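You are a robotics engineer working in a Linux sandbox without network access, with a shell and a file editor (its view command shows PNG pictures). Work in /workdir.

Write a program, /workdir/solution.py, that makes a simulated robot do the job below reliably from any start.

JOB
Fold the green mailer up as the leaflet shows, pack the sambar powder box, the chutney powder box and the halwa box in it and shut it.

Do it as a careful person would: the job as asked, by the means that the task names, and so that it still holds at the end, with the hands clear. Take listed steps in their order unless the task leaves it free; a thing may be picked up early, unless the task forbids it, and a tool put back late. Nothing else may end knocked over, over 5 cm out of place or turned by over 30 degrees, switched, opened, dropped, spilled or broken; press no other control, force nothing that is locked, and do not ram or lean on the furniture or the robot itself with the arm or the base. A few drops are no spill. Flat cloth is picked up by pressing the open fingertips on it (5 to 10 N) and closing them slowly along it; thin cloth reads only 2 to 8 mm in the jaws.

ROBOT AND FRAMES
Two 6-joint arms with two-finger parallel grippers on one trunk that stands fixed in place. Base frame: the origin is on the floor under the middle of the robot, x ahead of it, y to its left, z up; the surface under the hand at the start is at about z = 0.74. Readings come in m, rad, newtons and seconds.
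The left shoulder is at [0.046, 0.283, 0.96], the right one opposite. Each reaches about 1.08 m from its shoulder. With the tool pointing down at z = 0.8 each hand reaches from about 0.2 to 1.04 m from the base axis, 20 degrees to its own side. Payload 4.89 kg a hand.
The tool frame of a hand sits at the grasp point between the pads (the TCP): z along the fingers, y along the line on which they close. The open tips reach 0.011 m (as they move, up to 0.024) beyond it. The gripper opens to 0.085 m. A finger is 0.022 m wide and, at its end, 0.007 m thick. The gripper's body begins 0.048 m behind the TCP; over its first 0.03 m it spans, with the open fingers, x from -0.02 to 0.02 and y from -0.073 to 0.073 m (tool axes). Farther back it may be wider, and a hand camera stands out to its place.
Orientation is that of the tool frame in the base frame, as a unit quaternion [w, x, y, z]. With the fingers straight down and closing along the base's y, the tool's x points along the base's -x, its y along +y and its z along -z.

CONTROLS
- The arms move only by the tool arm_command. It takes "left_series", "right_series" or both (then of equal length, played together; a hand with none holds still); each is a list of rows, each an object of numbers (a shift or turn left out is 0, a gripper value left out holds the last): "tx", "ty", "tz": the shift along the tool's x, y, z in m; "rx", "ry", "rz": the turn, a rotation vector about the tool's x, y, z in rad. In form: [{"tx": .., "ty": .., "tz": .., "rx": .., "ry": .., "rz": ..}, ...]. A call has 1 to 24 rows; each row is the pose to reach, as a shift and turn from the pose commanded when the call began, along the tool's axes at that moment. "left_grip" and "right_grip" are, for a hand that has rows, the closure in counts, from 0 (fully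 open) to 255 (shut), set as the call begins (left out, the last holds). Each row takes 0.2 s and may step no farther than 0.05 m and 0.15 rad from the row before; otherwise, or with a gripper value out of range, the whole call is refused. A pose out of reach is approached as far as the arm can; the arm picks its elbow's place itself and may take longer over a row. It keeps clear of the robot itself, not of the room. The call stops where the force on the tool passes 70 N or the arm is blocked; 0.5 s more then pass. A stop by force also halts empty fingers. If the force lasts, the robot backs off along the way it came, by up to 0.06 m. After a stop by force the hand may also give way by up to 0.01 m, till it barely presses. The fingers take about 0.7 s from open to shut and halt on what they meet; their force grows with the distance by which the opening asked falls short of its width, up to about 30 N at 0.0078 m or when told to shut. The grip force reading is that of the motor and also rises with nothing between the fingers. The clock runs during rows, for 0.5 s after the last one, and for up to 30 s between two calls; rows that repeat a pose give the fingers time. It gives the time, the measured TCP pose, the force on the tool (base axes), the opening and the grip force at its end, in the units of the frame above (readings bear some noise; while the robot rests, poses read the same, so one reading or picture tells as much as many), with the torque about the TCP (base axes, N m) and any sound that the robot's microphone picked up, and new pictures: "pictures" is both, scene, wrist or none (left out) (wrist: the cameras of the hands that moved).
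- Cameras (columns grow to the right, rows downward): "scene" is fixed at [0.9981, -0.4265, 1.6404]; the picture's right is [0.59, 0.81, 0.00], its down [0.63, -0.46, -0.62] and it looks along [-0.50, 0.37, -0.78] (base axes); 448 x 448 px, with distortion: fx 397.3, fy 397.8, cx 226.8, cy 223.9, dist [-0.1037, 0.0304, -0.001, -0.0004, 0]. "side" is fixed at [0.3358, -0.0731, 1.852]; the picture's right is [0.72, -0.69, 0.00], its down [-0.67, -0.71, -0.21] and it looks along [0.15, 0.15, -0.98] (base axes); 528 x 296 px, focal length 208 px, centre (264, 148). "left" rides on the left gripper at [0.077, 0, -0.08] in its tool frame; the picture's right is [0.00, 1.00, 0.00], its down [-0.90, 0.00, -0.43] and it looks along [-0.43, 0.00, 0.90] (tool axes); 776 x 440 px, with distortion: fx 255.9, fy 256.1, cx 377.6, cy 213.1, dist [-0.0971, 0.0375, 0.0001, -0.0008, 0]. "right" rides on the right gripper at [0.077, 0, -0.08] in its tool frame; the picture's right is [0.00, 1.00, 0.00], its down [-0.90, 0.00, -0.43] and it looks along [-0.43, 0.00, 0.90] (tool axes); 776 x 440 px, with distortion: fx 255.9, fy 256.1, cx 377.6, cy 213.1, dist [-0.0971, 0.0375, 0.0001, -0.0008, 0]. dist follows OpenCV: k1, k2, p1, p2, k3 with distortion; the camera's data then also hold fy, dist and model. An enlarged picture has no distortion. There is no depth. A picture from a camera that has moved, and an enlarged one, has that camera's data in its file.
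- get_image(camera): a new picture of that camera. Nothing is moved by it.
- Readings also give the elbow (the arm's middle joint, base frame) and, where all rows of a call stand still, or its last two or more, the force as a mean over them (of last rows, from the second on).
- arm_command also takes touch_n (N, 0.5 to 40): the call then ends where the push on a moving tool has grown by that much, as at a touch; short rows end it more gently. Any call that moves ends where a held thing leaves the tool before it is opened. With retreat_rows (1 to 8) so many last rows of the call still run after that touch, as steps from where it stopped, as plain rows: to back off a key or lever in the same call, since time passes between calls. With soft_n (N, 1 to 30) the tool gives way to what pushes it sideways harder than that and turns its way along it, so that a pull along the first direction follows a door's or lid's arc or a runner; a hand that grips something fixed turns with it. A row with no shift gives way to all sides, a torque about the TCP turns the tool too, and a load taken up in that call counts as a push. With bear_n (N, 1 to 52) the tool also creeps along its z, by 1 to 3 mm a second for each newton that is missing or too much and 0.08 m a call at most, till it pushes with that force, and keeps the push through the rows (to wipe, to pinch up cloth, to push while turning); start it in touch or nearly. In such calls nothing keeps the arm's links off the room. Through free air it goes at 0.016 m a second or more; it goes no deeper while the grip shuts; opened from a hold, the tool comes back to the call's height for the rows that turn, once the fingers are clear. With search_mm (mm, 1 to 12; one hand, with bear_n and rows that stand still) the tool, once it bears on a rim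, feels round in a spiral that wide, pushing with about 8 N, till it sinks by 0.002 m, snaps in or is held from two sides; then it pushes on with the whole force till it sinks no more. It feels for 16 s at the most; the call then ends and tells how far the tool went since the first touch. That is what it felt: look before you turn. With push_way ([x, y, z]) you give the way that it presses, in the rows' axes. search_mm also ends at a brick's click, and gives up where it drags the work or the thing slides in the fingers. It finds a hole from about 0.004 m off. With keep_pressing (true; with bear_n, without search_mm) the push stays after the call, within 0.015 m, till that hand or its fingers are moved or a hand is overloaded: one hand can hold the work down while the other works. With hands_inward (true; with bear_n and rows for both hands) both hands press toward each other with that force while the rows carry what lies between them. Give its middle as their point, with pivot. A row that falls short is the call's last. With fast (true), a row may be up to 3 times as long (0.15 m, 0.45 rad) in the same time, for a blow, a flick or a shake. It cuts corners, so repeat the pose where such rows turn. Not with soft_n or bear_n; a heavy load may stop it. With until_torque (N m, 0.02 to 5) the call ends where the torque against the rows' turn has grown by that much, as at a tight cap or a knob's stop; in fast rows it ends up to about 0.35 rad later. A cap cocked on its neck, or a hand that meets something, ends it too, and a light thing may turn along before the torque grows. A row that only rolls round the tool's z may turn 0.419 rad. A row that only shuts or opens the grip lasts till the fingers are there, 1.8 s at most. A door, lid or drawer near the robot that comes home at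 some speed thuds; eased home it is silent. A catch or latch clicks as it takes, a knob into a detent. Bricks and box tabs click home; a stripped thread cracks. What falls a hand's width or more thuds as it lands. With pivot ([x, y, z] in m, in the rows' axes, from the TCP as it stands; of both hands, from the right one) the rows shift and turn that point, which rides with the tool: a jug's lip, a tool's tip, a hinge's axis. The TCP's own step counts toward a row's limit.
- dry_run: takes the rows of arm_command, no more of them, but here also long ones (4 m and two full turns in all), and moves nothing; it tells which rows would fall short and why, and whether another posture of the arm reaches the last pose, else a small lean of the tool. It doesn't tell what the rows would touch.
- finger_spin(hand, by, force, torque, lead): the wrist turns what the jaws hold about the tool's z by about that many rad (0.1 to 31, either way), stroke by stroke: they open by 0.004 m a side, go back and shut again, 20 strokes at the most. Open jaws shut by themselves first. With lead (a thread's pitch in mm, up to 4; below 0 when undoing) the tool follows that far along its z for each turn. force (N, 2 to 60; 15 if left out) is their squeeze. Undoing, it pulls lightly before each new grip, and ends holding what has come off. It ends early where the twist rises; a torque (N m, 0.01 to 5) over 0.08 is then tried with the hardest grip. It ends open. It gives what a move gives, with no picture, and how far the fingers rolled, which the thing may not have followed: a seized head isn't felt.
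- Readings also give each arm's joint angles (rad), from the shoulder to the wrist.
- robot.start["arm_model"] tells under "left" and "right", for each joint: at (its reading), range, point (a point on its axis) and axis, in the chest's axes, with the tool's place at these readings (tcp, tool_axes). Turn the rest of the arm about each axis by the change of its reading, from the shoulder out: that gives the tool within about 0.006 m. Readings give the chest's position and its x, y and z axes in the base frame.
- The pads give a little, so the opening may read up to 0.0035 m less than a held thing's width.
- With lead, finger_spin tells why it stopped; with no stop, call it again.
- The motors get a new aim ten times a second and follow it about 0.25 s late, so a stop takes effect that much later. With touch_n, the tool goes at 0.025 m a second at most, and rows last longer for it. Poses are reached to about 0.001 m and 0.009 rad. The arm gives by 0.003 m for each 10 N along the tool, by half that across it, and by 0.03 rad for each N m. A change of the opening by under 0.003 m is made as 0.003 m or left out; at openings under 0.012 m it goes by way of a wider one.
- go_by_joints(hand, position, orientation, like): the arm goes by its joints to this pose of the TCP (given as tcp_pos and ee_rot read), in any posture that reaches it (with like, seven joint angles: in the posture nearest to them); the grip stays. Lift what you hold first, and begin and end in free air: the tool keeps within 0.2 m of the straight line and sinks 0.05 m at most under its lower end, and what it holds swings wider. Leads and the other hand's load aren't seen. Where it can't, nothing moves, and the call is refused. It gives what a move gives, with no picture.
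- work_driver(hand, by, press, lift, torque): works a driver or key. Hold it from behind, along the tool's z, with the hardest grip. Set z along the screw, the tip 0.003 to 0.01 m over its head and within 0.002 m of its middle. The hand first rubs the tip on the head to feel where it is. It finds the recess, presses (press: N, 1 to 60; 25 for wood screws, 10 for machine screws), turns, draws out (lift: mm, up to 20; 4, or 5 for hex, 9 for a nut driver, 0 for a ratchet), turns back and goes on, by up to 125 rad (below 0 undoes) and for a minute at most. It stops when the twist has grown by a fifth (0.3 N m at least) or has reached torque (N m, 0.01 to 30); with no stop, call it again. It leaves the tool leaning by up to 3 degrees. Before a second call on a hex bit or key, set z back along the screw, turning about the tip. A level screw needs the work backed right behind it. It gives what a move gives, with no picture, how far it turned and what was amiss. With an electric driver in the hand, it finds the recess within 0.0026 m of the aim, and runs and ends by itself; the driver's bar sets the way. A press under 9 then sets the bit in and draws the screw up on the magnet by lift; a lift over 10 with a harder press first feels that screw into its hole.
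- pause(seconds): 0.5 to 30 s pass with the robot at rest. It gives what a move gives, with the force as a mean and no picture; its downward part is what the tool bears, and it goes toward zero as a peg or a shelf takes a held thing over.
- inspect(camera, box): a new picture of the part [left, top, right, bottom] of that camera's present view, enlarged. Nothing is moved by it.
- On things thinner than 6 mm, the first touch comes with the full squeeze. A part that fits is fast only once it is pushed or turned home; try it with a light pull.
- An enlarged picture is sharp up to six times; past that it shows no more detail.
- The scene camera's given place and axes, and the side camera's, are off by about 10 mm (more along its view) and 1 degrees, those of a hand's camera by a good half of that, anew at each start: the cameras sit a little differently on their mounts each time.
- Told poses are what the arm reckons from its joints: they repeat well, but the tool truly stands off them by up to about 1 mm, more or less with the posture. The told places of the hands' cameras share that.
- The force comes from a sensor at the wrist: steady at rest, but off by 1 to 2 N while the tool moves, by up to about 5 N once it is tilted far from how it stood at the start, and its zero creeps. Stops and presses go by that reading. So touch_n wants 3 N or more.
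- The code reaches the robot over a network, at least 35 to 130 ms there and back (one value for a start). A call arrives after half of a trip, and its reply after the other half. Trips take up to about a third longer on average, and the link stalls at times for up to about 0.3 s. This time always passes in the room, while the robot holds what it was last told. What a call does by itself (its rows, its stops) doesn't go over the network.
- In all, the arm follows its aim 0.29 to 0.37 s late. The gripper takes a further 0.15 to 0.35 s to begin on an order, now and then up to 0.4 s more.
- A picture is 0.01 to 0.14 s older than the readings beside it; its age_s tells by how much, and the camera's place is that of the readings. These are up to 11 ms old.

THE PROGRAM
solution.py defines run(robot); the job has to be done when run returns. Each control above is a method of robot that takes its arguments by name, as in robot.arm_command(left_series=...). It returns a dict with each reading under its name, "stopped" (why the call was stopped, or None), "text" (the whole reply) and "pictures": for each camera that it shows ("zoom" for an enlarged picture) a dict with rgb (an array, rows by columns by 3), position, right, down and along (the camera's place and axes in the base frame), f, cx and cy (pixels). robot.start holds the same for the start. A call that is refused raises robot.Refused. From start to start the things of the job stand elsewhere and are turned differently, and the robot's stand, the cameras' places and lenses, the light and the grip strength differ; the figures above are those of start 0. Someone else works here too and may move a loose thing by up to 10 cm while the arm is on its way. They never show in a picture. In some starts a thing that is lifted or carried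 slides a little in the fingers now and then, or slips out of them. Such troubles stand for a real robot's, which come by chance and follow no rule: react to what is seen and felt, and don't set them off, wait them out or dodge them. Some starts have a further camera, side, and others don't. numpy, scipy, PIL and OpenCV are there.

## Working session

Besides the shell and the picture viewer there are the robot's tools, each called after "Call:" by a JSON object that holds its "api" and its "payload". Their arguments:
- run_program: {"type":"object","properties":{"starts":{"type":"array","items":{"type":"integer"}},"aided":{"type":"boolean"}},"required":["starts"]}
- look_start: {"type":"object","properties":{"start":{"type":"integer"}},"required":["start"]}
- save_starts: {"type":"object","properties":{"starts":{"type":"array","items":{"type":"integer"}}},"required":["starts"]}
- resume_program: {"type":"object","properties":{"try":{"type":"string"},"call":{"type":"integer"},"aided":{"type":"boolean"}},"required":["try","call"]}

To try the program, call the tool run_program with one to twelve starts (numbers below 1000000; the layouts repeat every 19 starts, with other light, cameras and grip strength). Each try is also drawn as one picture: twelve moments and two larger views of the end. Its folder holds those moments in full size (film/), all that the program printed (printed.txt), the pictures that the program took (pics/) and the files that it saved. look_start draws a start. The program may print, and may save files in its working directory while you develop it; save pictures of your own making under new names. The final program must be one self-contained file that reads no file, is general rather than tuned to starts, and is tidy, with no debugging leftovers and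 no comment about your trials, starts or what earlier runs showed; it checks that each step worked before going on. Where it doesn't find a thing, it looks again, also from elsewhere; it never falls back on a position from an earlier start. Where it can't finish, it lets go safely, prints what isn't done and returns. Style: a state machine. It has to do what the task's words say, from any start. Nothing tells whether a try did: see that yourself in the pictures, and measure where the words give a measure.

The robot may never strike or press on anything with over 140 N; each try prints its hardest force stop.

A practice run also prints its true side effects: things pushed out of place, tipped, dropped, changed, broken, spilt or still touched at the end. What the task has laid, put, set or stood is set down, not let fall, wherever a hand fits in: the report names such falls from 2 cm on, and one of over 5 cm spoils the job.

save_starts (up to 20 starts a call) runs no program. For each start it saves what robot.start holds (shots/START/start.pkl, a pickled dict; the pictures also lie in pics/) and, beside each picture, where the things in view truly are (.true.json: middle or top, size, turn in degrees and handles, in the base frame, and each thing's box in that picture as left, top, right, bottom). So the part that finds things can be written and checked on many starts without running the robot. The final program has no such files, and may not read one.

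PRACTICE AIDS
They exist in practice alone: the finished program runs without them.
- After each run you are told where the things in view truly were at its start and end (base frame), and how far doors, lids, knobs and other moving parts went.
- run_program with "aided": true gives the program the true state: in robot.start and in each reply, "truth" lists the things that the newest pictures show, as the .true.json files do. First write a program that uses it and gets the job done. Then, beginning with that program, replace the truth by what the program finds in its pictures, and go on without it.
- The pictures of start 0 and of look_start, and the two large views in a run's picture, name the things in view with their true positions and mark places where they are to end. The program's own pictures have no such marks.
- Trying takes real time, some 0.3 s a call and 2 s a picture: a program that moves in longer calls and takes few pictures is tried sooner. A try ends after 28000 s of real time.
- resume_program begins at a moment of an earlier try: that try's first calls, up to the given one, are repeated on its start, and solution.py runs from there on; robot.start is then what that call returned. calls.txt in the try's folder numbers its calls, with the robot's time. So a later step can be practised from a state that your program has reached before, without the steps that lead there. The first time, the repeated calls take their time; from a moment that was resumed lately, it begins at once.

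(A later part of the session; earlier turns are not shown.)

Call:
{"api": "run_program", "payload": {"starts": [102,101,107], "aided": true}}

```text
start 102: the program ran to its end; ended at 477 s after 268 calls; force stops 0; side effects: none; picture: runs/055_start102/film.png
truly, at the start (base frame, m): green mailer middle [0.57, 0.054, 0.741], turned -108.0 degrees; sambar powder box middle [0.447, 0.299, 0.75], turned -63.0 degrees; green mailer inside top [0.573, 0.052, 0.743], turned -108.0 degrees; chutney powder box middle [0.634, 0.394, 0.75], turned 40.0 degrees; halwa box middle [0.412, -0.334, 0.75], turned 24.0 degrees; green mailer right wall top middle [0.515, -0.112, 0.741], turned to 0.0 degrees (shut 90.0, open 0.0); green mailer right inner wall middle [0.504, -0.145, 0.741], turned to 0.0 degrees (shut 90.0, open 0.0); green mailer right outer wall middle [0.526, -0.079, 0.741], turned to 0.0 degrees (shut 90.0, open 0.0); green mailer right back ear middle [0.614, -0.1, 0.741], turned to 0.0 degrees (shut 90.0, open 0.0); green mailer right front ear middle [0.442, -0.043, 0.741], turned to -0.0 degrees (shut 90.0, open 0.0); green mailer right lid wing middle [0.706, -0.118, 0.741], turned to 0.0 degrees (shut 90.0, open 0.0); green mailer back wall middle [0.657, 0.025, 0.741], turned to -0.0 degrees (shut 90.0, open 0.0); green mailer front wall middle [0.482, 0.082, 0.741], turned to 0.0 degrees (shut 90.0, open 0.0); green mailer left inner wall middle [0.635, 0.252, 0.741], turned to 0.0 degrees (shut 90.0, open 0.0); green mailer lid middle [0.743, -0.004, 0.741], turned to -0.0 degrees (shut 90.0, open 0.0); green mailer left wall top middle [0.624, 0.22, 0.741], turned to 0.0 degrees (shut 90.0, open 0.0)
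truly, at the end (base frame, m): green mailer middle [0.466, 0.0, 0.741], turned -92.0 degrees; sambar powder box middle [0.446, 0.405, 0.75], turned 0.0 degrees; green mailer inside top [0.47, 0.0, 0.743], turned -92.0 degrees; chutney powder box middle [0.634, 0.394, 0.75], turned 40.0 degrees; halwa box middle [0.441, -0.41, 0.75], turned 0.0 degrees; green mailer tuck flap middle [0.512, -0.001, 0.947], turned to 23.9 degrees (shut 90.0, open 0.0); green mailer right lid wing middle [0.522, -0.122, 0.864], turned to 0.3 degrees (shut 90.0, open 0.0); green mailer left lid wing middle [0.529, 0.118, 0.864], turned to 0.4 degrees (shut 90.0, open 0.0); green mailer right wall top middle [0.463, -0.105, 0.804], turned to 93.5 degrees (shut 90.0, open 0.0); green mailer left wall top middle [0.47, 0.105, 0.804], turned to 93.7 degrees (shut 90.0, open 0.0); green mailer lid middle [0.526, -0.002, 0.863], turned to 2.4 degrees (shut 90.0, open 0.0); green mailer right front ear middle [0.429, -0.104, 0.772], turned to 89.5 degrees (shut 90.0, open 0.0); green mailer left front ear middle [0.436, 0.106, 0.772], turned to 89.5 degrees (shut 90.0, open 0.0); green mailer right outer wall middle [0.463, -0.108, 0.773], turned to 89.6 degrees (shut 90.0, open 0.0); green mailer right inner wall middle [0.463, -0.101, 0.773], turned to 85.8 degrees (shut 90.0, open 0.0); green mailer left outer wall middle [0.47, 0.109, 0.773], turned to 89.6 degrees (shut 90.0, open 0.0)
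truly, parts that move: green mailer right wall top turns from 90 (shut) to 0 (open) degrees: 0 at the start, -0.1 to 94.8 on the way, 93.5 at the end; green mailer right inner wall turns from 90 (shut) to 0 (open) degrees: 0 at the start, 0 to 110.6 on the way, 85.8 at the end; green mailer right outer wall turns from 90 (shut) to 0 (open) degrees: 0 at the start, 0 to 90.2 on the way, 89.6 at the end; green mailer right back ear turns from 90 (shut) to 0 (open) degrees: 0 at the start, -11.8 to 148.5 on the way, 89.5 at the end; green mailer right front ear turns from 90 (shut) to 0 (open) degrees: -0 at the start, -23.4 to 155.4 on the way, 89.5 at the end; green mailer right lid wing turns from 90 (shut) to 0 (open) degrees: 0 at the start, 0 to 0.4 on the way, 0.3 at the end; green mailer back wall turns from 90 (shut) to 0 (open) degrees: -0 at the start, -0.1 to 148.2 on the way, 88.1 at the end; green mailer front wall turns from 90 (shut) to 0 (open) degrees: 0 at the start, 0 to 144.9 on the way, 89.9 at the end

start 101: the program ran to its end; ended at 139 s after 82 calls; force stops 2, the hardest at 70 N; side effects: none; picture: runs/055_start101/film.png
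truly, at the start (base frame, m): green mailer middle [0.487, 0.069, 0.741], turned -173.0 degrees; sambar powder box middle [0.415, 0.256, 0.75], turned 151.0 degrees; green mailer inside top [0.488, 0.065, 0.743], turned -173.0 degrees; chutney powder box middle [0.417, 0.399, 0.75], turned -63.0 degrees; halwa box middle [0.337, -0.437, 0.75], turned 161.0 degrees; green mailer tuck flap middle [0.518, -0.199, 0.741], turned to -0.0 degrees (shut 90.0, open 0.0); green mailer lid middle [0.508, -0.112, 0.741], turned to -0.0 degrees (shut 90.0, open 0.0); green mailer left front ear middle [0.608, 0.174, 0.741], turned to -0.0 degrees (shut 90.0, open 0.0); green mailer left lid wing middle [0.628, -0.1, 0.741], turned to 0.0 degrees (shut 90.0, open 0.0); green mailer back wall middle [0.498, -0.023, 0.741], turned to -0.0 degrees (shut 90.0, open 0.0); green mailer right lid wing middle [0.388, -0.127, 0.741], turned to 0.0 degrees (shut 90.0, open 0.0); green mailer left back ear middle [0.629, -0.006, 0.741], turned to 0.0 degrees (shut 90.0, open 0.0); green mailer front wall middle [0.477, 0.16, 0.741], turned to 0.0 degrees (shut 90.0, open 0.0); leaflet middle [0.83, -0.116, 0.873], turned -91.0 degrees; green mailer right back ear middle [0.366, -0.036, 0.741], turned to 0.0 degrees (shut 90.0, open 0.0); green mailer left outer wall middle [0.626, 0.085, 0.741], turned to -0.0 degrees (shut 90.0, open 0.0)
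truly, at the end (base frame, m): green mailer middle [0.41, 0.0, 0.742], turned -90.0 degrees; sambar powder box middle [0.546, 0.405, 0.75], turned -180.0 degrees; green mailer inside top [0.414, 0.0, 0.743], turned -90.0 degrees; chutney powder box middle [0.417, 0.399, 0.75], turned -63.0 degrees; halwa box middle [0.337, -0.437, 0.75], turned 161.0 degrees; green mailer right front ear middle [0.318, -0.131, 0.742], turned to 0.1 degrees (shut 90.0, open 0.0); green mailer left front ear middle [0.32, 0.132, 0.742], turned to 0.1 degrees (shut 90.0, open 0.0); green mailer right outer wall middle [0.409, -0.14, 0.742], turned to 0.0 degrees (shut 90.0, open 0.0); green mailer left outer wall middle [0.411, 0.14, 0.742], turned to 0.0 degrees (shut 90.0, open 0.0); green mailer right wall top middle [0.409, -0.175, 0.742], turned to -0.2 degrees (shut 90.0, open 0.0); green mailer left wall top middle [0.411, 0.175, 0.742], turned to -0.1 degrees (shut 90.0, open 0.0); green mailer right inner wall middle [0.408, -0.209, 0.741], turned to 0.2 degrees (shut 90.0, open 0.0); green mailer left inner wall middle [0.411, 0.209, 0.742], turned to 0.1 degrees (shut 90.0, open 0.0); green mailer front wall middle [0.318, 0.001, 0.742], turned to 0.1 degrees (shut 90.0, open 0.0); green mailer right back ear middle [0.5, -0.133, 0.742], turned to 0.1 degrees (shut 90.0, open 0.0); green mailer left back ear middle [0.501, 0.131, 0.742], turned to 0.1 degrees (shut 90.0, open 0.0)
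truly, parts that move: green mailer tuck flap turns from 90 (shut) to 0 (open) degrees: -0 at the start, -0 to 0.2 on the way, 0.2 at the end; green mailer lid turns from 90 (shut) to 0 (open) degrees: -0 at the start, -0 to -0 on the way, -0 at the end; green mailer left front ear turns from 90 (shut) to 0 (open) degrees: -0 at the start, -0 to 0.1 on the way, 0.1 at the end; green mailer left lid wing turns from 90 (shut) to 0 (open) degrees: 0 at the start, 0 to 0.1 on the way, 0.1 at the end; green mailer back wall turns from 90 (shut) to 0 (open) degrees: -0 at the start, -0 to -0 on the way, 0 at the end; green mailer right lid wing turns from 90 (shut) to 0 (open) degrees: 0 at the start, 0 to 0.1 on the way, 0.1 at the end; green mailer left back ear turns from 90 (shut) to 0 (open) degrees: 0 at the start, 0 to 0.1 on the way, 0.1 at the end; green mailer front wall turns from 90 (shut) to 0 (open) degrees: 0 at the start, 0 to 0.1 on the way, 0.1 at the end

start 107: the program ran to its end; ended at 103 s after 49 calls; force stops 0; side effects: none; picture: runs/055_start107/film.png
truly, at the start (base frame, m): green mailer middle [0.638, 0.081, 0.741], turned 64.0 degrees; sambar powder box middle [0.443, 0.381, 0.75], turned -127.0 degrees; green mailer inside top [0.635, 0.082, 0.743], turned 64.0 degrees; chutney powder box middle [0.589, 0.394, 0.75], turned -47.0 degrees; halwa box middle [0.593, -0.393, 0.75], turned -55.0 degrees; green mailer left front ear middle [0.663, -0.078, 0.741], turned to -0.0 degrees (shut 90.0, open 0.0); green mailer left inner wall middle [0.547, -0.108, 0.741], turned to 0.0 degrees (shut 90.0, open 0.0); green mailer left wall top middle [0.562, -0.077, 0.741], turned to 0.0 degrees (shut 90.0, open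 0.0); green mailer right inner wall middle [0.729, 0.269, 0.741], turned to 0.0 degrees (shut 90.0, open 0.0); green mailer left outer wall middle [0.577, -0.045, 0.741], turned to -0.0 degrees (shut 90.0, open 0.0); green mailer right back ear middle [0.614, 0.239, 0.741], turned to 0.0 degrees (shut 90.0, open 0.0); green mailer right lid wing middle [0.525, 0.269, 0.741], turned to 0.0 degrees (shut 90.0, open 0.0); green mailer right wall top middle [0.714, 0.238, 0.741], turned to 0.0 degrees (shut 90.0, open 0.0); green mailer right outer wall middle [0.699, 0.207, 0.741], turned to -0.0 degrees (shut 90.0, open 0.0); green mailer front wall middle [0.721, 0.041, 0.741], turned to 0.0 degrees (shut 90.0, open 0.0); green mailer left back ear middle [0.499, 0.001, 0.741], turned to 0.0 degrees (shut 90.0, open 0.0)
truly, at the end (base frame, m): green mailer middle [0.498, -0.004, 0.742], turned -90.0 degrees; sambar powder box middle [0.443, 0.381, 0.75], turned -127.0 degrees; green mailer inside top [0.502, -0.004, 0.743], turned -90.0 degrees; chutney powder box middle [0.589, 0.394, 0.75], turned -47.0 degrees; halwa box middle [0.593, -0.393, 0.75], turned -55.0 degrees; green mailer right front ear middle [0.408, -0.137, 0.742], turned to 0.0 degrees (shut 90.0, open 0.0); green mailer left front ear middle [0.407, 0.127, 0.742], turned to 0.1 degrees (shut 90.0, open 0.0); green mailer left outer wall middle [0.498, 0.136, 0.742], turned to 0.0 degrees (shut 90.0, open 0.0); green mailer right outer wall middle [0.499, -0.144, 0.742], turned to 0.0 degrees (shut 90.0, open 0.0); green mailer left wall top middle [0.498, 0.171, 0.742], turned to -0.1 degrees (shut 90.0, open 0.0); green mailer right wall top middle [0.499, -0.179, 0.742], turned to -0.2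 degrees (shut 90.0, open 0.0); green mailer left inner wall middle [0.497, 0.205, 0.742], turned to 0.1 degrees (shut 90.0, open 0.0); green mailer right inner wall middle [0.499, -0.213, 0.741], turned to 0.2 degrees (shut 90.0, open 0.0); green mailer front wall middle [0.407, -0.005, 0.742], turned to 0.1 degrees (shut 90.0, open 0.0); green mailer left back ear middle [0.589, 0.128, 0.742], turned to 0.2 degrees (shut 90.0, open 0.0); green mailer right back ear middle [0.59, -0.136, 0.742], turned to 0.1 degrees (shut 90.0, open 0.0)
truly, parts that move: green mailer left front ear turns from 90 (shut) to 0 (open) degrees: -0 at the start, -0.1 to 0.1 on the way, 0.1 at the end; green mailer left inner wall turns from 90 (shut) to 0 (open) degrees: 0 at the start, 0 to 0.2 on the way, 0.1 at the end; green mailer left wall top turns from 90 (shut) to 0 (open) degrees: 0 at the start, -0.2 to 0 on the way, -0.1 at the end; green mailer right inner wall turns from 90 (shut) to 0 (open) degrees: 0 at the start, 0 to 0.3 on the way, 0.2 at the end; green mailer left outer wall turns from 90 (shut) to 0 (open) degrees: -0 at the start, -0 to -0 on the way, 0 at the end; green mailer right back ear turns from 90 (shut) to 0 (open) degrees: 0 at the start, 0 to 0.1 on the way, 0.1 at the end; green mailer right lid wing turns from 90 (shut) to 0 (open) degrees: 0 at the start, 0 to 0.1 on the way, 0.1 at the end; green mailer right wall top turns from 90 (shut) to 0 (open) degrees: 0 at the start, -0.3 to 0 on the way, -0.2 at the end
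```

```bash
cd /workdir && for s in 101 107; do sed -n '/== align/,$p' runs/055_start$s/log.txt | cut -c1-170; done; sed -n '/== sides/,$p' runs/055_start102/log.txt | cut -c1-190 | head -60
```

```text
== align at call 33, 45 s
[38] slid | L[-3.7  1.6 10.4] R[ 4.1 -1.9 10.5] | d[-16.3   0.9] 5.2 t0 | 
[43] look2  q0.99 0.432 0.045 -127 err[ 0.  -0.3] 0.1 
== align at call 43, 68 s
  !! call 47 stopped in row 18 (right hand): the force on the tool passed its limit at 70 N (the readings are from after the stop); the commanded pose is now the measured
While turning the blank to face the robot: a move was stopped (stopped in row 18 (right hand): the force on the tool passed its limit at 70 N (the readings are from after
[47] recover | L[0.9 0.  0.8] R[0.2 0.9 1.1] | d[ 58.7 -23.3] 25.8 t0 | 
[55] look2  q0.99 0.378 0.011 -101 err[ 0.1 -0.3] -0.0 
== align at call 55, 92 s
  !! call 58 stopped in row 6 (right hand): the force on the tool passed its limit at 70 N (the readings are from after the stop); the commanded pose is now the measured 
While turning the blank to face the robot: a move was stopped (stopped in row 6 (right hand): the force on the tool passed its limit at 70 N (the readings are from after 
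[58] recover | L[-0.2  1.1  1.9] R[-0.  -0.9  3.6] | d[1.3 3.1] -0.2 t0 | 
[66] look2  q0.99 0.382 0.010 -101 err[ 0.1 -0.4] 0.0 
== align at call 66, 113 s
[69] slid | L[-1.4 -4.2 11.5] R[ 0.3 -5.  10.8] | d[ -0.  -19.3] -2.6 t0 | 
[74] look2  q0.99 0.396 -0.000 -93 err[-0.3 -0.5] 0.0 
== align at call 74, 127 s
[77] slid | L[-1.2  3.5  8.2] R[-0.8 -4.4  7.8] | d[-0.  -5.1] -0.5 t0 | 
[82] look2  q0.99 0.410 -0.000 -90 err[-0.1 -0.6] 0.0 
== align at call 82, 139 s
== front at call 82, 139 s
EXIT
== align at call 12, 13 s
[17] slid | L[-3.4  3.1  9.2] R[ 2. -3.  9.] | d[ 5.5 -1.7] -8.8 t0 | 
[22] look2  q0.96 0.582 -0.044 17 err[ 0.5 -0.2] 0.1 
== align at call 22, 43 s
[26] slid | L[-4.7  0.8  8.3] R[ 1.9 -0.4 10.3] | d[18.5  1.3] 5.9 t0 | 
[31] look2  q0.91 0.556 -0.052 -13 err[0.8 0. ] 0.1 
== align at call 31, 63 s
[35] slid | L[-3.3 -2.5  9.6] R[3.3 2.7 9.8] | d[6.1 2.9] -6.5 t0 | 
[40] look2  q0.93 0.522 -0.034 -58 err[ 0.2 -0.3] 0.0 
== align at call 40, 84 s
[44] slid | L[-0.  -4.7  9.8] R[2.5 3.6 9.5] | d[ 4.3 -6.3] 0.3 t0 | 
[49] look2  q0.97 0.499 -0.004 -90 err[-0.2 -0.6] -0.1 
== align at call 49, 103 s
== front at call 49, 103 s
EXIT
== sides at call 202, 368 s
[205] pinched 2.7 | L[-0.2 -0.   0.1] R[0.5 0.5 0.3] | d[0.1 0.4] -0.1 t0 | back=77 front=90 lid=2
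[208] look1  q0.85 0.464 -0.000 -92 err[-0.4  2.7] 0.1 front=90 LFE=89 RFE=92 tuck=25? back=76(77) lid=4 LBE=88 RBE=87
[211] squared | L[0.3 0.  0.3] R[ 0.1  3.  -0.3] | d[0.1 0. ] -0.1 t0 | back=86 front=90
[217] upright | L[-0.9  0.1  0. ] R[ 1.   0.1 -0.3] | d[-0.6  0.3] 0.3 t0 | back=83 front=90 RI=6 RO=90 RT=6
[218] wiped | L[ 0.2  0.4 -0.7] R[-0.3  0.2  2.7] | d[-0.5  0.5] 0.2 t0 | back=84 front=90 RI=57 RO=90 RT=81
  ~~ call 225 heard: click, click
[226] pressed, gap 9.7 z 8.4 squeeze 8.3 | L[ 0.6  1.1 -1.6] R[ 5.1 -1.9 38.1] | d[-0.6  0.2] 0.0 t0 | back=88 front=90 RI=92 RO=90 RT=88
[230] pressed, gap 9.7 z 5.8 squeeze 9.3 | L[ 1.6  0.6 -1. ] R[ 1.8 -1.  45.5] | d[-0.4 -0. ] 0.0 t0 | back=88 front=90 RI=86 RO=90 RT=95
[232] rolled | L[ 0.1  0.  -0.4] R[ 2.3 -0.  -0.6] | d[-0.  -0.1] -0.1 t0 | front=90 lid=2 RI=86 RO=90 RT=94
[238] look2  q0.90 0.465 0.001 -92 err[0.3 1.6] 0.3 front=90? LFE=90(88) tuck=25 back=87? lid=3 LBE=88
== sides at call 238, 431 s
[241] pinched 2.7 | L[ 1.9  0.7 -0.8] R[-0.6 -0.4  0.3] | d[0.5 1. ] 0.2 t0 | back=88 front=90 lid=2 RI=86 RO=90 RT=94
[244] look1  q0.89 0.466 0.000 -92 err[0.  0.5] 0.5 front=90 LFE=89 tuck=24? back=87 lid=3 LBE=89
[250] upright | L[-0.7  0.5 -0.1] R[ 0.9  0.2 -0.2] | d[1.2 1.4] -0.3 t0 | front=90 LI=6 LO=90 LT=6 RI=86 RO=90 RT=94
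[251] wiped | L[1.4 0.8 2.9] R[-0.1  0.3 -0.5] | d[1.1 1.7] -0.4 t0 | front=90 LI=37 LO=90 LT=99 RI=86 RO=90 RT=94
  ~~ call 256 heard: click, click
[260] pressed, gap 9.7 z 6.6 squeeze 9.3 | L[ 1.1 -0.6 44.4] R[-2.7  0.2 -1.8] | d[0.5 0.6] 0.2 t0 | front=90 LI=86 LO=90 LT=95 RI=86 RO=90 RT=94
[262] rolled | L[ 0.8  1.2 -1. ] R[-0.1 -0.5  0. ] | d[0.6 0.9] 0.0 t0 | front=90 LI=86 LO=90 LT=94 RI=86 RO=90 RT=94
[268] look2  q0.92 0.465 0.000 -92 err[-0.1  1.3] 0.2 tuck=25 lid=2
== sides at call 268, 477 s
== pack at call 268, 477 s
EXIT
```

```bash
cd /workdir && ls && wc -l src/*.py dev/good_054.py && cat src/00_head.py && cat src/80_job.py
```

```text
dev
pics
runs
shots
solution.py
src
start0
    18 src/00_head.py
   163 src/10_geometry.py
   133 src/20_arms.py
   360 src/30_seeing.py
   187 src/40_hands.py
   261 src/50_folding.py
   186 src/60_packing.py
    93 src/70_closing.py
   186 src/80_job.py
  1576 dev/good_054.py
  3163 total
"""Folds the green mailer, packs the three boxes into it and shuts it.

The hand cameras are calibrated on the flat blank. After each step a model of the
mailer is fitted to their pictures, which gives its place and its crease angles;
a step whose result falls short is done again.
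"""
from collections import Counter
from contextlib import suppress
from functools import cached_property

import cv2
import numpy as np
from scipy.ndimage import map_coordinates
from scipy.spatial.transform import Rotation


class Trouble(Exception):
    """A step cannot go on."""
# ---------------------------------------------------------------- the job

# state: (what it does, how often it may be entered)
STATES = {
    "survey": ("finding the mailer and the boxes", 3),
    "clear": ("setting the boxes aside", 12),
    "align": ("turning the blank to face the robot", 14),
    "front": ("folding the front wall", 7),
    "back": ("folding the back wall", 10),
    "ears": ("folding the ears", 9),
    "sides": ("rolling the side walls", 8),
    "pack": ("packing the boxes", 18),
    "wings": ("folding the lid's wings", 8),
    "shut": ("shutting the lid", 10),
}
SURVEY_STANDS = (((0.40, 0.30), 180.0, 78.0), ((0.60, 0.06), 90.0, 55.0), ((0.68, 0.22), 180.0, 52.0))


class Job(Closing):
    """The state machine. After each move the mailer is measured; a state then acts again or names the next."""

    def __init__(self, arms):
        super().__init__(arms)
        self.tries = Counter()
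        self.pressed_home = False

    def run(self, state="survey"):
        order, moved = list(STATES), False
        while self.tries[state] < STATES[state][1]:
            self.tries[state] += 1
            try:
                if moved and self.table:
                    self.look(*HANDS)
                moved = not getattr(self, state)()
            except (Trouble, self.arms.robot.Refused) as trouble:
                print(f"While {STATES[state][0]}: {trouble}")
                self.recover()
                moved = True
            if not moved and state == order[-1]:
                print("The mailer is folded, packed and shut.")
                return
            if not moved:
                state = order[order.index(state) + 1]
        print("Not done:", ", ".join(STATES[name][0] for name in order[order.index(state):]))

    def recover(self):
        """Put down what is carried, and get both hands clear of the work."""
        self.note("recover")
        try:
            for hand in filter(self.holds_box, list(self.arms.carrying)):
                self.put_back(hand)
        except Trouble as trouble:
            print(f"While putting a box back: {trouble}")
        self.astray.update(name for name, _ in self.arms.carrying.values())
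        self.arms.carrying.clear()
        with suppress(Trouble):
            self.draw_back()

    def survey(self):
        """Calibrate the hand cameras on the blank, and map the table."""
        views, nearer = [], 0.04 * (self.tries["survey"] - 1)
        for (x, y), bearing, elevation in SURVEY_STANDS:
            views += self.views_from({hand: looking_at(np.array([x + nearer, -side * y, TABLE_Z]), -side * bearing, elevation, 0.46)
                                      for hand, side in SIDES.items()}, 300.0)
        blank, share = fit_shape(views, search_blank(views), mounts=list(self.mounts.values()))
        if share < 0.8:
            return False
        self.frame = blank.frame
        self.boxes = search_boxes(views, BOXES)
        for name in BOXES.keys() - self.boxes.keys():
            self.find_box(name)
        self.table = Table(views, self.frame, self.boxes.values())
        self.note(f"surveyed {share:.2f} near {self.table.near:.3f} far {self.table.far[88:152].min():.3f} turning {self.table.turning_x():.3f}")
        return True

    def clear(self):
        for name in sorted(self.astray):
            self.find_box(name)
        crowding = [name for name, box in self.boxes.items() if abs(box.y) < WORKING_HALF_WIDTH]
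        if crowding:
            self.set_aside(max(crowding, key=lambda name: abs(self.boxes[name].y)))
        return not crowding

    def align(self):
        goal = self.table.place(0.52, 0.16, 0.315)
        if self.frame.is_near(goal, 16.0, 5.0):
            return True
        self.slide_blank(goal)
        return False

    def front(self):
        if self.angle("front") > 76:
            return True
        self.raise_front()
        return False

    def back(self):
        goal = self.table.place(0.47, 0.085, 0.345)
        if self.angle("back") > 76:
            return True
        if not self.frame.is_near(goal, 12.0, 4.0):
            self.pinch("left", goal)
            self.unpinch("left")
        elif self.angle("tuck") < 12:
            self.raise_tuck()
        else:
            self.raise_back()
        return False

    def take_hold(self, hand):
        """Have the other hand hold the mailer at the working place; gives its grip."""
        grip = self.pinch(other(hand), self.table.place(0.47, 0.085, 0.25))
        self.confirm(hand)
        return grip

    def ears(self):
        for hand in ("right", "left"):
            walls = [wall for wall in ("back", "front") if self.angle(f"{hand} {wall} ear") < 78]
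            if walls:
                self.take_hold(hand)
                for wall in walls:
                    self.fold_ear(hand, wall)
                self.unpinch(other(hand))
                return False
        return True

    def sides(self):
        for hand in ("right", "left"):
            if f"{hand} inner" not in self.locked:
                grip = self.take_hold(hand)
                if self.angle("back") < 86:
                    self.square_back(hand)
                    self.note("squared")
                self.raise_flap(hand, grip)
                self.roll_flap(hand)
                self.unpinch(other(hand))
                return False
        return True

    def pack(self):
        self.see_tray()
        for name in sorted(self.astray):
            self.find_box(name)
        inside = self.in_tray()
        places, missing = sorted(inside.values()), [name for name in BOXES if name not in inside]
        if not missing:
            farthest = max(places, key=abs)
            if abs(farthest) < 63 or self.tries["gather"] == 4:
                return True
            self.tries["gather"] += 1
            self.gather("right", np.sign(farthest))
        elif len(places) == 1 and abs(places[0]) < 33:
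            self.spread("right", places[0] - np.copysign(44.0, places[0]))
        elif len(places) == 2 and 66 < np.ptp(places) < 104 + 2 * max(abs(np.mean(places)) - 7, 0):
            self.spread("right", np.mean(places))
        else:
            self.fetch(missing[0], 0.0 if len(places) == 2 else np.copysign(38.0, -sum(places, 1.0)))
        return False

    def wings(self):
        for hand in ("right", "left"):
            if self.angle(f"{hand} wing") < 89:
                self.take_hold(hand)
                self.fold_wing(hand, 157.0 + 3.0 * self.tries[f"{hand} wing"])
                self.tries[f"{hand} wing"] += 1
                self.unpinch(other(hand))
                return False
        return True

    def shut(self):
        if self.slope() > 174 and self.pressed_home:
            self.follow_all({hand: [self.station(hand)] for hand in HANDS})
            return True
        if self.slope() > 160:
            self.pressed_home = self.press_lid("left", min(16.0 + 8.0 * self.tries["press"], 40.0))
            self.tries["press"] += 1
        elif self.angle("tuck") < 48:
            self.bend_tuck("left")
        else:
            self.follow("right", [self.station("right", (100.0, 40.0, 0.45))])
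            self.lower_lid("left")
        return False


def run(robot):
    Job(Arms(robot)).run()
```

```bash
cd /workdir && cat src/50_folding.py
```

```text
# ---------------------------------------------------------------- folding

DWELL = 6.0                             # s for which a fold is kept, so that it takes its set
ROLL_TILT = 12.0                        # degrees by which the hand that rolls a side wall leans to the front
ROLL_GAP = 40.0                         # mm between the fingers that wipe a side wall down
TAKEN_ALONG = 0.75                      # share of the pressing fingertips' turn that the flat blank follows
BLANK_ENDS = np.array([[(205, 0, CARD), (-205, 0, CARD)], [(0, 266, CARD), (0, -88, CARD)],
                       [(120, 190, CARD), (-130, -88, CARD)], [(-120, 190, CARD), (130, -88, CARD)]])


class Folding(Hands):
    """The moves that make the tray."""

    def slide_blank(self, goal):
        """Press on two far ends of the flat blank, and take it one stroke towards a goal."""
        missing = wrap(goal.yaw - self.frame.yaw) / TAKEN_ALONG
        swing = missing / max(1, np.ceil(abs(missing) / 56.0))
        start, end = self.frame.to_base(MIDDLE), goal.to_base(MIDDLE)
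        turning = min(end[0], self.table.turning_x()) if abs(swing) > 12 else end[0]
        corner = (turning, start[1]) if turning < start[0] else (start[0], end[1])
        stops = [Frame(*start[:2], -swing / 2), Frame(*corner, -swing / 2), Frame(turning, end[1], -swing / 2),
                 Frame(turning, end[1], swing / 2)] + [Frame(*end[:2], swing / 2)] * int(swing == missing)
        pairs = stops[0].from_base(self.frame.to_base(BLANK_ENDS))
        ends = max(pairs, key=lambda pair: abs(unit(pair[0] - pair[1])[1]))
        spots = dict(zip(HANDS, sorted(ends, key=lambda spot: -spot[1])))

        def pressing(hand, frame, z):
            return frame.pose(spots[hand] + z * UP, attitude(-150 * SIDES[hand]))

        self.follow_all({hand: self.over(hand, pressing(hand, stops[0], 20), 120.0)
                         + [pressing(hand, stops[0], z) for z in (9, 5)] for hand in HANDS}, 0.0)
        if not self.arms.move({hand: [pressing(hand, stops[0], -7)] for hand in HANDS}, touch_n=4.0):
            raise Trouble("the hands felt nothing under them")
        self.arms.loaded = dict.fromkeys(HANDS, True)
        frames = stops[:1] * 2 + [frame for one, two in zip(stops, stops[1:]) for frame in one.way_to(two)]
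        self.follow_all({hand: [pressing(hand, frame, -4) for frame in frames] for hand in HANDS}, step=0.006, touch_n=35.0)
        self.frame = Frame(stops[-1].x, stops[-1].y, self.frame.yaw + TAKEN_ALONG * swing).moved(*-MIDDLE[:2])
        self.note("slid")
        self.let_go(*HANDS)

    def prise(self, hand, edge, inward, radius, force, last=60.0):
        """Bend a short flat flap up by its cut edge, on the friction of the fingertips."""
        edge, inward = np.array([*edge, 0.0]), np.array([*inward, 0.0])
        axes = attitude(np.degrees(np.arctan2(-inward[1], -inward[0])))
        corner = leading_corner(axes, inward)

        def at(point):
            return self.pose(point, axes, corner)

        outside = edge - 8 * inward
        self.follow(hand, self.over(hand, at(outside + 15 * UP), 90.0)
                    + [at(outside + z * UP) for z in (8, 5, 3.5, 2, 0.5, -1, -2.5, -4)], 0.0)
        self.arms.loaded[hand] = True
        level = self.where(hand, corner)[2]
        beyond_table = level < -2.5
        edge[2] = outside[2] = 0.8 if beyond_table else level + 0.4
        self.follow(hand, [at(outside)] * 2 + [at(edge + inward * force / STIFFNESS)], step=0.006)
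        found = (self.where(hand, corner) - edge) @ inward
        felt = self.push(hand) @ inward
        lead = (2 * force - felt) / STIFFNESS - found
        self.note(f"edge found {found:.1f} felt {felt:.1f} lead {lead:.1f} level {edge[2]:.1f}")
        edge += found * inward

        def raised(angle):
            return edge + radius * ((1 - cos(angle)) * inward + sin(angle) * UP)

        self.follow(hand, [at(raised(a) + lead * (cos(0.8 * a) * inward - sin(0.8 * a) * UP))
                           for a in span(0, last, 5)])
        self.note("prised")
        self.follow(hand, [at(raised(last - 10) - 6 * inward), at(outside + 45 * UP)])
        self.arms.loaded[hand] = False

    def swing(self, hand, wall, x, end, shape):
        """Bring a fingertip under the raised end of a wall and push the wall upright."""
        way = -1 if wall == "front" else 1
        poses = []
        for angle in span(self.angles[wall], 100, 5):
            axes = attitude(90 * way, np.interp(angle, (0, 50), (10, 18)), 90 * way)
            edge = self.spot(end[0], x, end[1], **shape(angle))
            overlap = min(np.interp(angle, (30, 100), (25, 18)), edge[2] - 4.0)
            poses.append(self.pose(edge + overlap * axes[:, 2], axes, tip(0, -PAD_HALF_WIDTH)))
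        outside = (poses[0][0] + self.frame.axes @ (0, 0.012 * way, 0), poses[0][1])
        above = [(outside[0] + z * UP, outside[1]) for z in (0.018, 0.008, 0.003, 0.0)]
        way_in = self.over(hand, above[0], self.spot(end[0], x, end[1])[2] + 50.0)
        self.expect({wall: 86.0})
        self.follow(hand, way_in + above[1:] + poses, 0.0)
        self.note("swung")

    def overbend(self, hand, wall, x, end, last):
        """Lay an upright wall far over and keep it there, so that it springs back to upright."""
        way = -1 if wall == "front" else 1

        def behind(angle):
            axes = attitude(90 * way, np.interp(angle, (60, 100, 140), (35, 18, 10)), 90 * way)
            point = self.spot(end[0], x, end[1], **{wall: angle})
            return self.pose(point - (0, way, 0), axes, tip(0, -PAD_HALF_WIDTH))

        self.follow(hand, [behind(angle) for angle in span(102, last, 7)])
        self.arms.loaded[hand] = True
        self.arms.rest(DWELL)
        self.note("overbent")
        place, axes = behind(70)
        self.follow(hand, [behind(angle) for angle in span(last - 10, 70, 14)]
                    + [(place + self.frame.axes @ (0, 0.025 * way, 0.02), axes)])
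        self.arms.loaded[hand] = False
        self.angles.update({f"{side} {wall} ear": -10.0 for side in SIDES})

    def raise_front(self):
        self.hold("right", (20, 25, CARD), attitude(90, 22, 90), OPEN, 38.0)
        if self.angle("front") < 12:
            self.expect({"front": 26.0})
            self.prise("left", (-26, -LID_Y), (0, 1), HEIGHT, 15.0)
            self.confirm("left")
        if self.angle("front") >= 12:
            self.swing("left", "front", -26.0, ("front", -LID_Y), lambda angle: {"front": angle})
            self.overbend("left", "front", -26.0, ("front", 7 - LID_Y), 149.0)
        self.let_go(*HANDS)

    def raise_tuck(self):
        self.hold("left", (-15, 150, CARD), attitude(-90, 18, -90), OPEN, 38.0)
        self.expect({"tuck": 24.0})
        self.prise("right", (20, END_Y), (0, -1), END_Y - TUCK_Y, 14.0, 55.0)
        self.let_go(*HANDS)

    def raise_back(self):
        self.hold("left", (-158, -15, CARD), attitude(180, 30, 180), 40.0, 30.0)
        back, lid = (self.angles.setdefault(name, 0.0) for name in ("back", "lid"))
        self.swing("right", "back", -30.0, ("tuck", END_Y),
                   lambda angle: {"back": angle, "lid": min(lid + angle - back, max(lid, 10.0))})
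        corner = self.spot("lid", -30, TUCK_Y, back=100, lid=8) + (0, 2, 0)
        self.follow("right", [self.pose(corner, attitude(90, 18, 90), tip(0, -PAD_HALF_WIDTH))])
        self.angles["lid"] = 0.0
        self.overbend("right", "back", -30.0, ("lid", LID_Y + 9), 152.0)
        self.angles["lid"] = 6.0
        self.follow("right", [self.pose((230, 130, 110), attitude(0, 20, 0))])
        self.let_go("left")

    def sideways(self, hand, lean, bearing=0.0):
        """Tool axes for a hand that reaches in from its own side, the camera to the front."""
        side = SIDES[hand]
        return turn("z", side * bearing) @ attitude(-90, lean, 90 - 90 * side)

    def fold_ear(self, hand, wall):
        side, way = SIDES[hand], (-1 if wall == "front" else 1)
        name = f"{hand} {wall} ear"
        radius = 42 if wall == "back" else 35
        axes = self.sideways(hand, 54, -8 if wall == "back" else 0)

        def behind(angle):
            point, panel = on_panel({**self.angles, name: angle}, name, side * (EAR_X + radius), way * (HALF_WIDTH + 17))
            corner = leading_corner(axes, panel[:, 2])
            point[2] = 11.0 + (axes @ (corner - leading_corner(axes, -UP)))[2]
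            return self.pose(point + np.interp(angle, (110, 150), (0, 2)) * panel[:, 2], axes, corner)

        def drawn_back(pose, by):
            return pose[0] - by * pose[1][:, 2], pose[1]

        poses = [behind(angle) for angle in span(min(self.angle(name), -10.0) - 22, 152, 10)]
        self.expect({name: 89.0})
        self.follow(hand, self.over(hand, drawn_back(poses[0], 0.07), 110.0) + poses, 0.0)
        self.arms.rest(DWELL)
        self.follow(hand, [behind(angle) for angle in span(135, 80, 18)] + [drawn_back(behind(80), 0.09)])

    def square_back(self, hand):
        """Push the back wall up against the stop that its ear makes."""
        side = SIDES[hand]
        axes = self.sideways(hand, 54, 28)
        corner = leading_corner(axes, np.array([0.0, -1.0, 0.0]))

        def behind(y, x=88.0):
            return self.pose((side * x, HALF_WIDTH + y, 48), axes, corner)

        self.follow(hand, [behind(0, 210), behind(35, 170), behind(22), behind(8), behind(-3)])
        self.arms.rest(DWELL)
        self.follow(hand, [behind(25), behind(35, 170), behind(0, 220)])
        self.angles["back"] = 85.0

    def raise_flap(self, hand, grip):
        """Tip the tray, put a finger under the side flap and stand the flap up."""
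        side, holder = SIDES[hand], other(hand)
        edge = np.array([-side * HALF_LENGTH, 0.0, 0.0])
        inward = np.array([-side, 0.0, 0.0])

        def tipped(angle):
            tilt = turn("y", -side * angle)
            return self.pose(edge + tilt @ (grip[0] - edge), tilt @ grip[1])

        def under(angle, gap=0.0):
            axes = (turn("x", np.interp(angle, (35, 85), (5, ROLL_TILT)))
                    @ attitude(-90, np.interp(angle, (25, 80), (35, 0)), 90 - 90 * side))
            bends = {f"{hand} outer": angle, f"{hand} top": 3, f"{hand} inner": 3}
            end = on_panel(bends, f"{hand} inner", side * END_X, 0.0)[0]
            back = tip(gap, 0, np.sign(inward @ axes[:, 1]) * (gap / 2 + PAD_THICKNESS))
            return self.pose(end + 18 * axes[:, 2], axes, back)

        first = under(17)
        outside = (first[0] - self.frame.axes @ inward * 0.025, first[1])
        self.follow(hand, self.over(hand, outside, 120.0), 0.0)
        self.follow(holder, [tipped(angle) for angle in (3, 6, 9)])
        self.expect({f"{hand} outer": 60.0, f"{hand} top": 45.0, f"{hand} inner": 55.0})
        self.follow(hand, [first, under(20)])
        self.arms.loaded[hand] = True
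        self.follow_all({holder: [tipped(angle) for angle in (7, 5, 3, 1.5, 0)],
                         hand: [under(angle) for angle in (22, 24, 26, 28, 30)]})
        self.follow(hand, [under(angle) for angle in span(36, 72, 9)])
        self.follow(hand, [under(angle, ROLL_GAP) for angle in (76, 80, 85, 90)], ROLL_GAP)
        self.note("upright")

    def roll_flap(self, hand):
        """Wipe the upright flap's upper half in and down, and press its tabs home with the palm."""
        side = SIDES[hand]
        upright, leaning = (turn("x", tilt) @ attitude(-90) for tilt in (ROLL_TILT, 38.0))
        way = np.sign(-side * upright[0, 1])

        def on_wall(bend):
            bends = {f"{hand} outer": 90, f"{hand} top": 0.62 * bend, f"{hand} inner": 0.38 * bend}
            point = on_panel(bends, f"{hand} inner", side * (INNER_X + ROLL_GAP - 2), 0.0)[0]
            return self.pose(point, upright, tip(ROLL_GAP, PAD_HALF_WIDTH, way * (ROLL_GAP / 2 + PAD_THICKNESS)))

        def astride(gap, *heights, axes=upright, y=0.0):
            outer_pad = tip(gap, PAD_HALF_WIDTH, -way * gap / 2)
            return [self.pose((side * (HALF_LENGTH + 2), y, z), axes, outer_pad) for z in heights]

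        def low(gap, *heights):
            return astride(gap, *heights, axes=leaning, y=12.0)

        def press(*squeezes):
            clicks = self.arms.clicks
            self.follow(hand, low(10, 15, 15, 15, 11, 7, 4), squeezes[0])
            for squeeze in squeezes:
                if self.arms.gap(hand) < 12.0 and self.arms.clicks < clicks + 2:
                    self.shift(hand, -UP * np.clip(44.0 + self.push(hand)[2], -5.0, 35.0) / STIFFNESS, gap=squeeze, step=0.003)
                    self.arms.rest()
                    self.note(f"pressed, gap {self.arms.gap(hand):.1f} z {self.where(hand, tip(9, 11))[2]:.1f} squeeze {squeeze}")
            self.follow(hand, low(12, 12, 20), 15.0)

        self.follow(hand, [on_wall(bend) for bend in span(12, 82, 14)] + astride(ROLL_GAP, 66, 54, 42, 30))
        self.note("wiped")
        self.follow(hand, astride(29, 28, 28), 29.0)
        goal = self.arms.clicks + 2
        for squeeze in (8.3, 9.3, 7.3) * 2:
            self.follow(hand, astride(19, 28, 29, 30), 19.0)
            self.follow(hand, astride(11, *span(32, 42, 2)), 3.0)
            self.follow(hand, astride(12, 40, 38) + low(12, 34, 22, 15), 12.5)
            press(squeeze, 3.0, 9.3)
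            if self.arms.clicks >= goal:
                press(9.3)
                break
            self.follow(hand, low(12, 38))
        self.arms.loaded[hand] = False
        self.follow(hand, low(14, 50, 90), 26.0)
        self.note("rolled")
        if self.arms.clicks < goal - 1:
            raise Trouble(f"the {hand} wall's tabs did not click home")
        home = {"outer": 89.5, "top": 86.0, "inner": 94.0, "front ear": 89.5, "back ear": 89.5}
        self.angles.update({f"{hand} {part}": angle for part, angle in home.items()})
        self.locked.update(f"{hand} {part}" for part in home)
        self.unsure = {name: former for name, former in self.unsure.items() if name not in self.locked}
        if f"{other(hand)} inner" in self.locked:
            self.angles.update(front=89.5, back=89.5)
            self.locked.update(("front", "back"))
```

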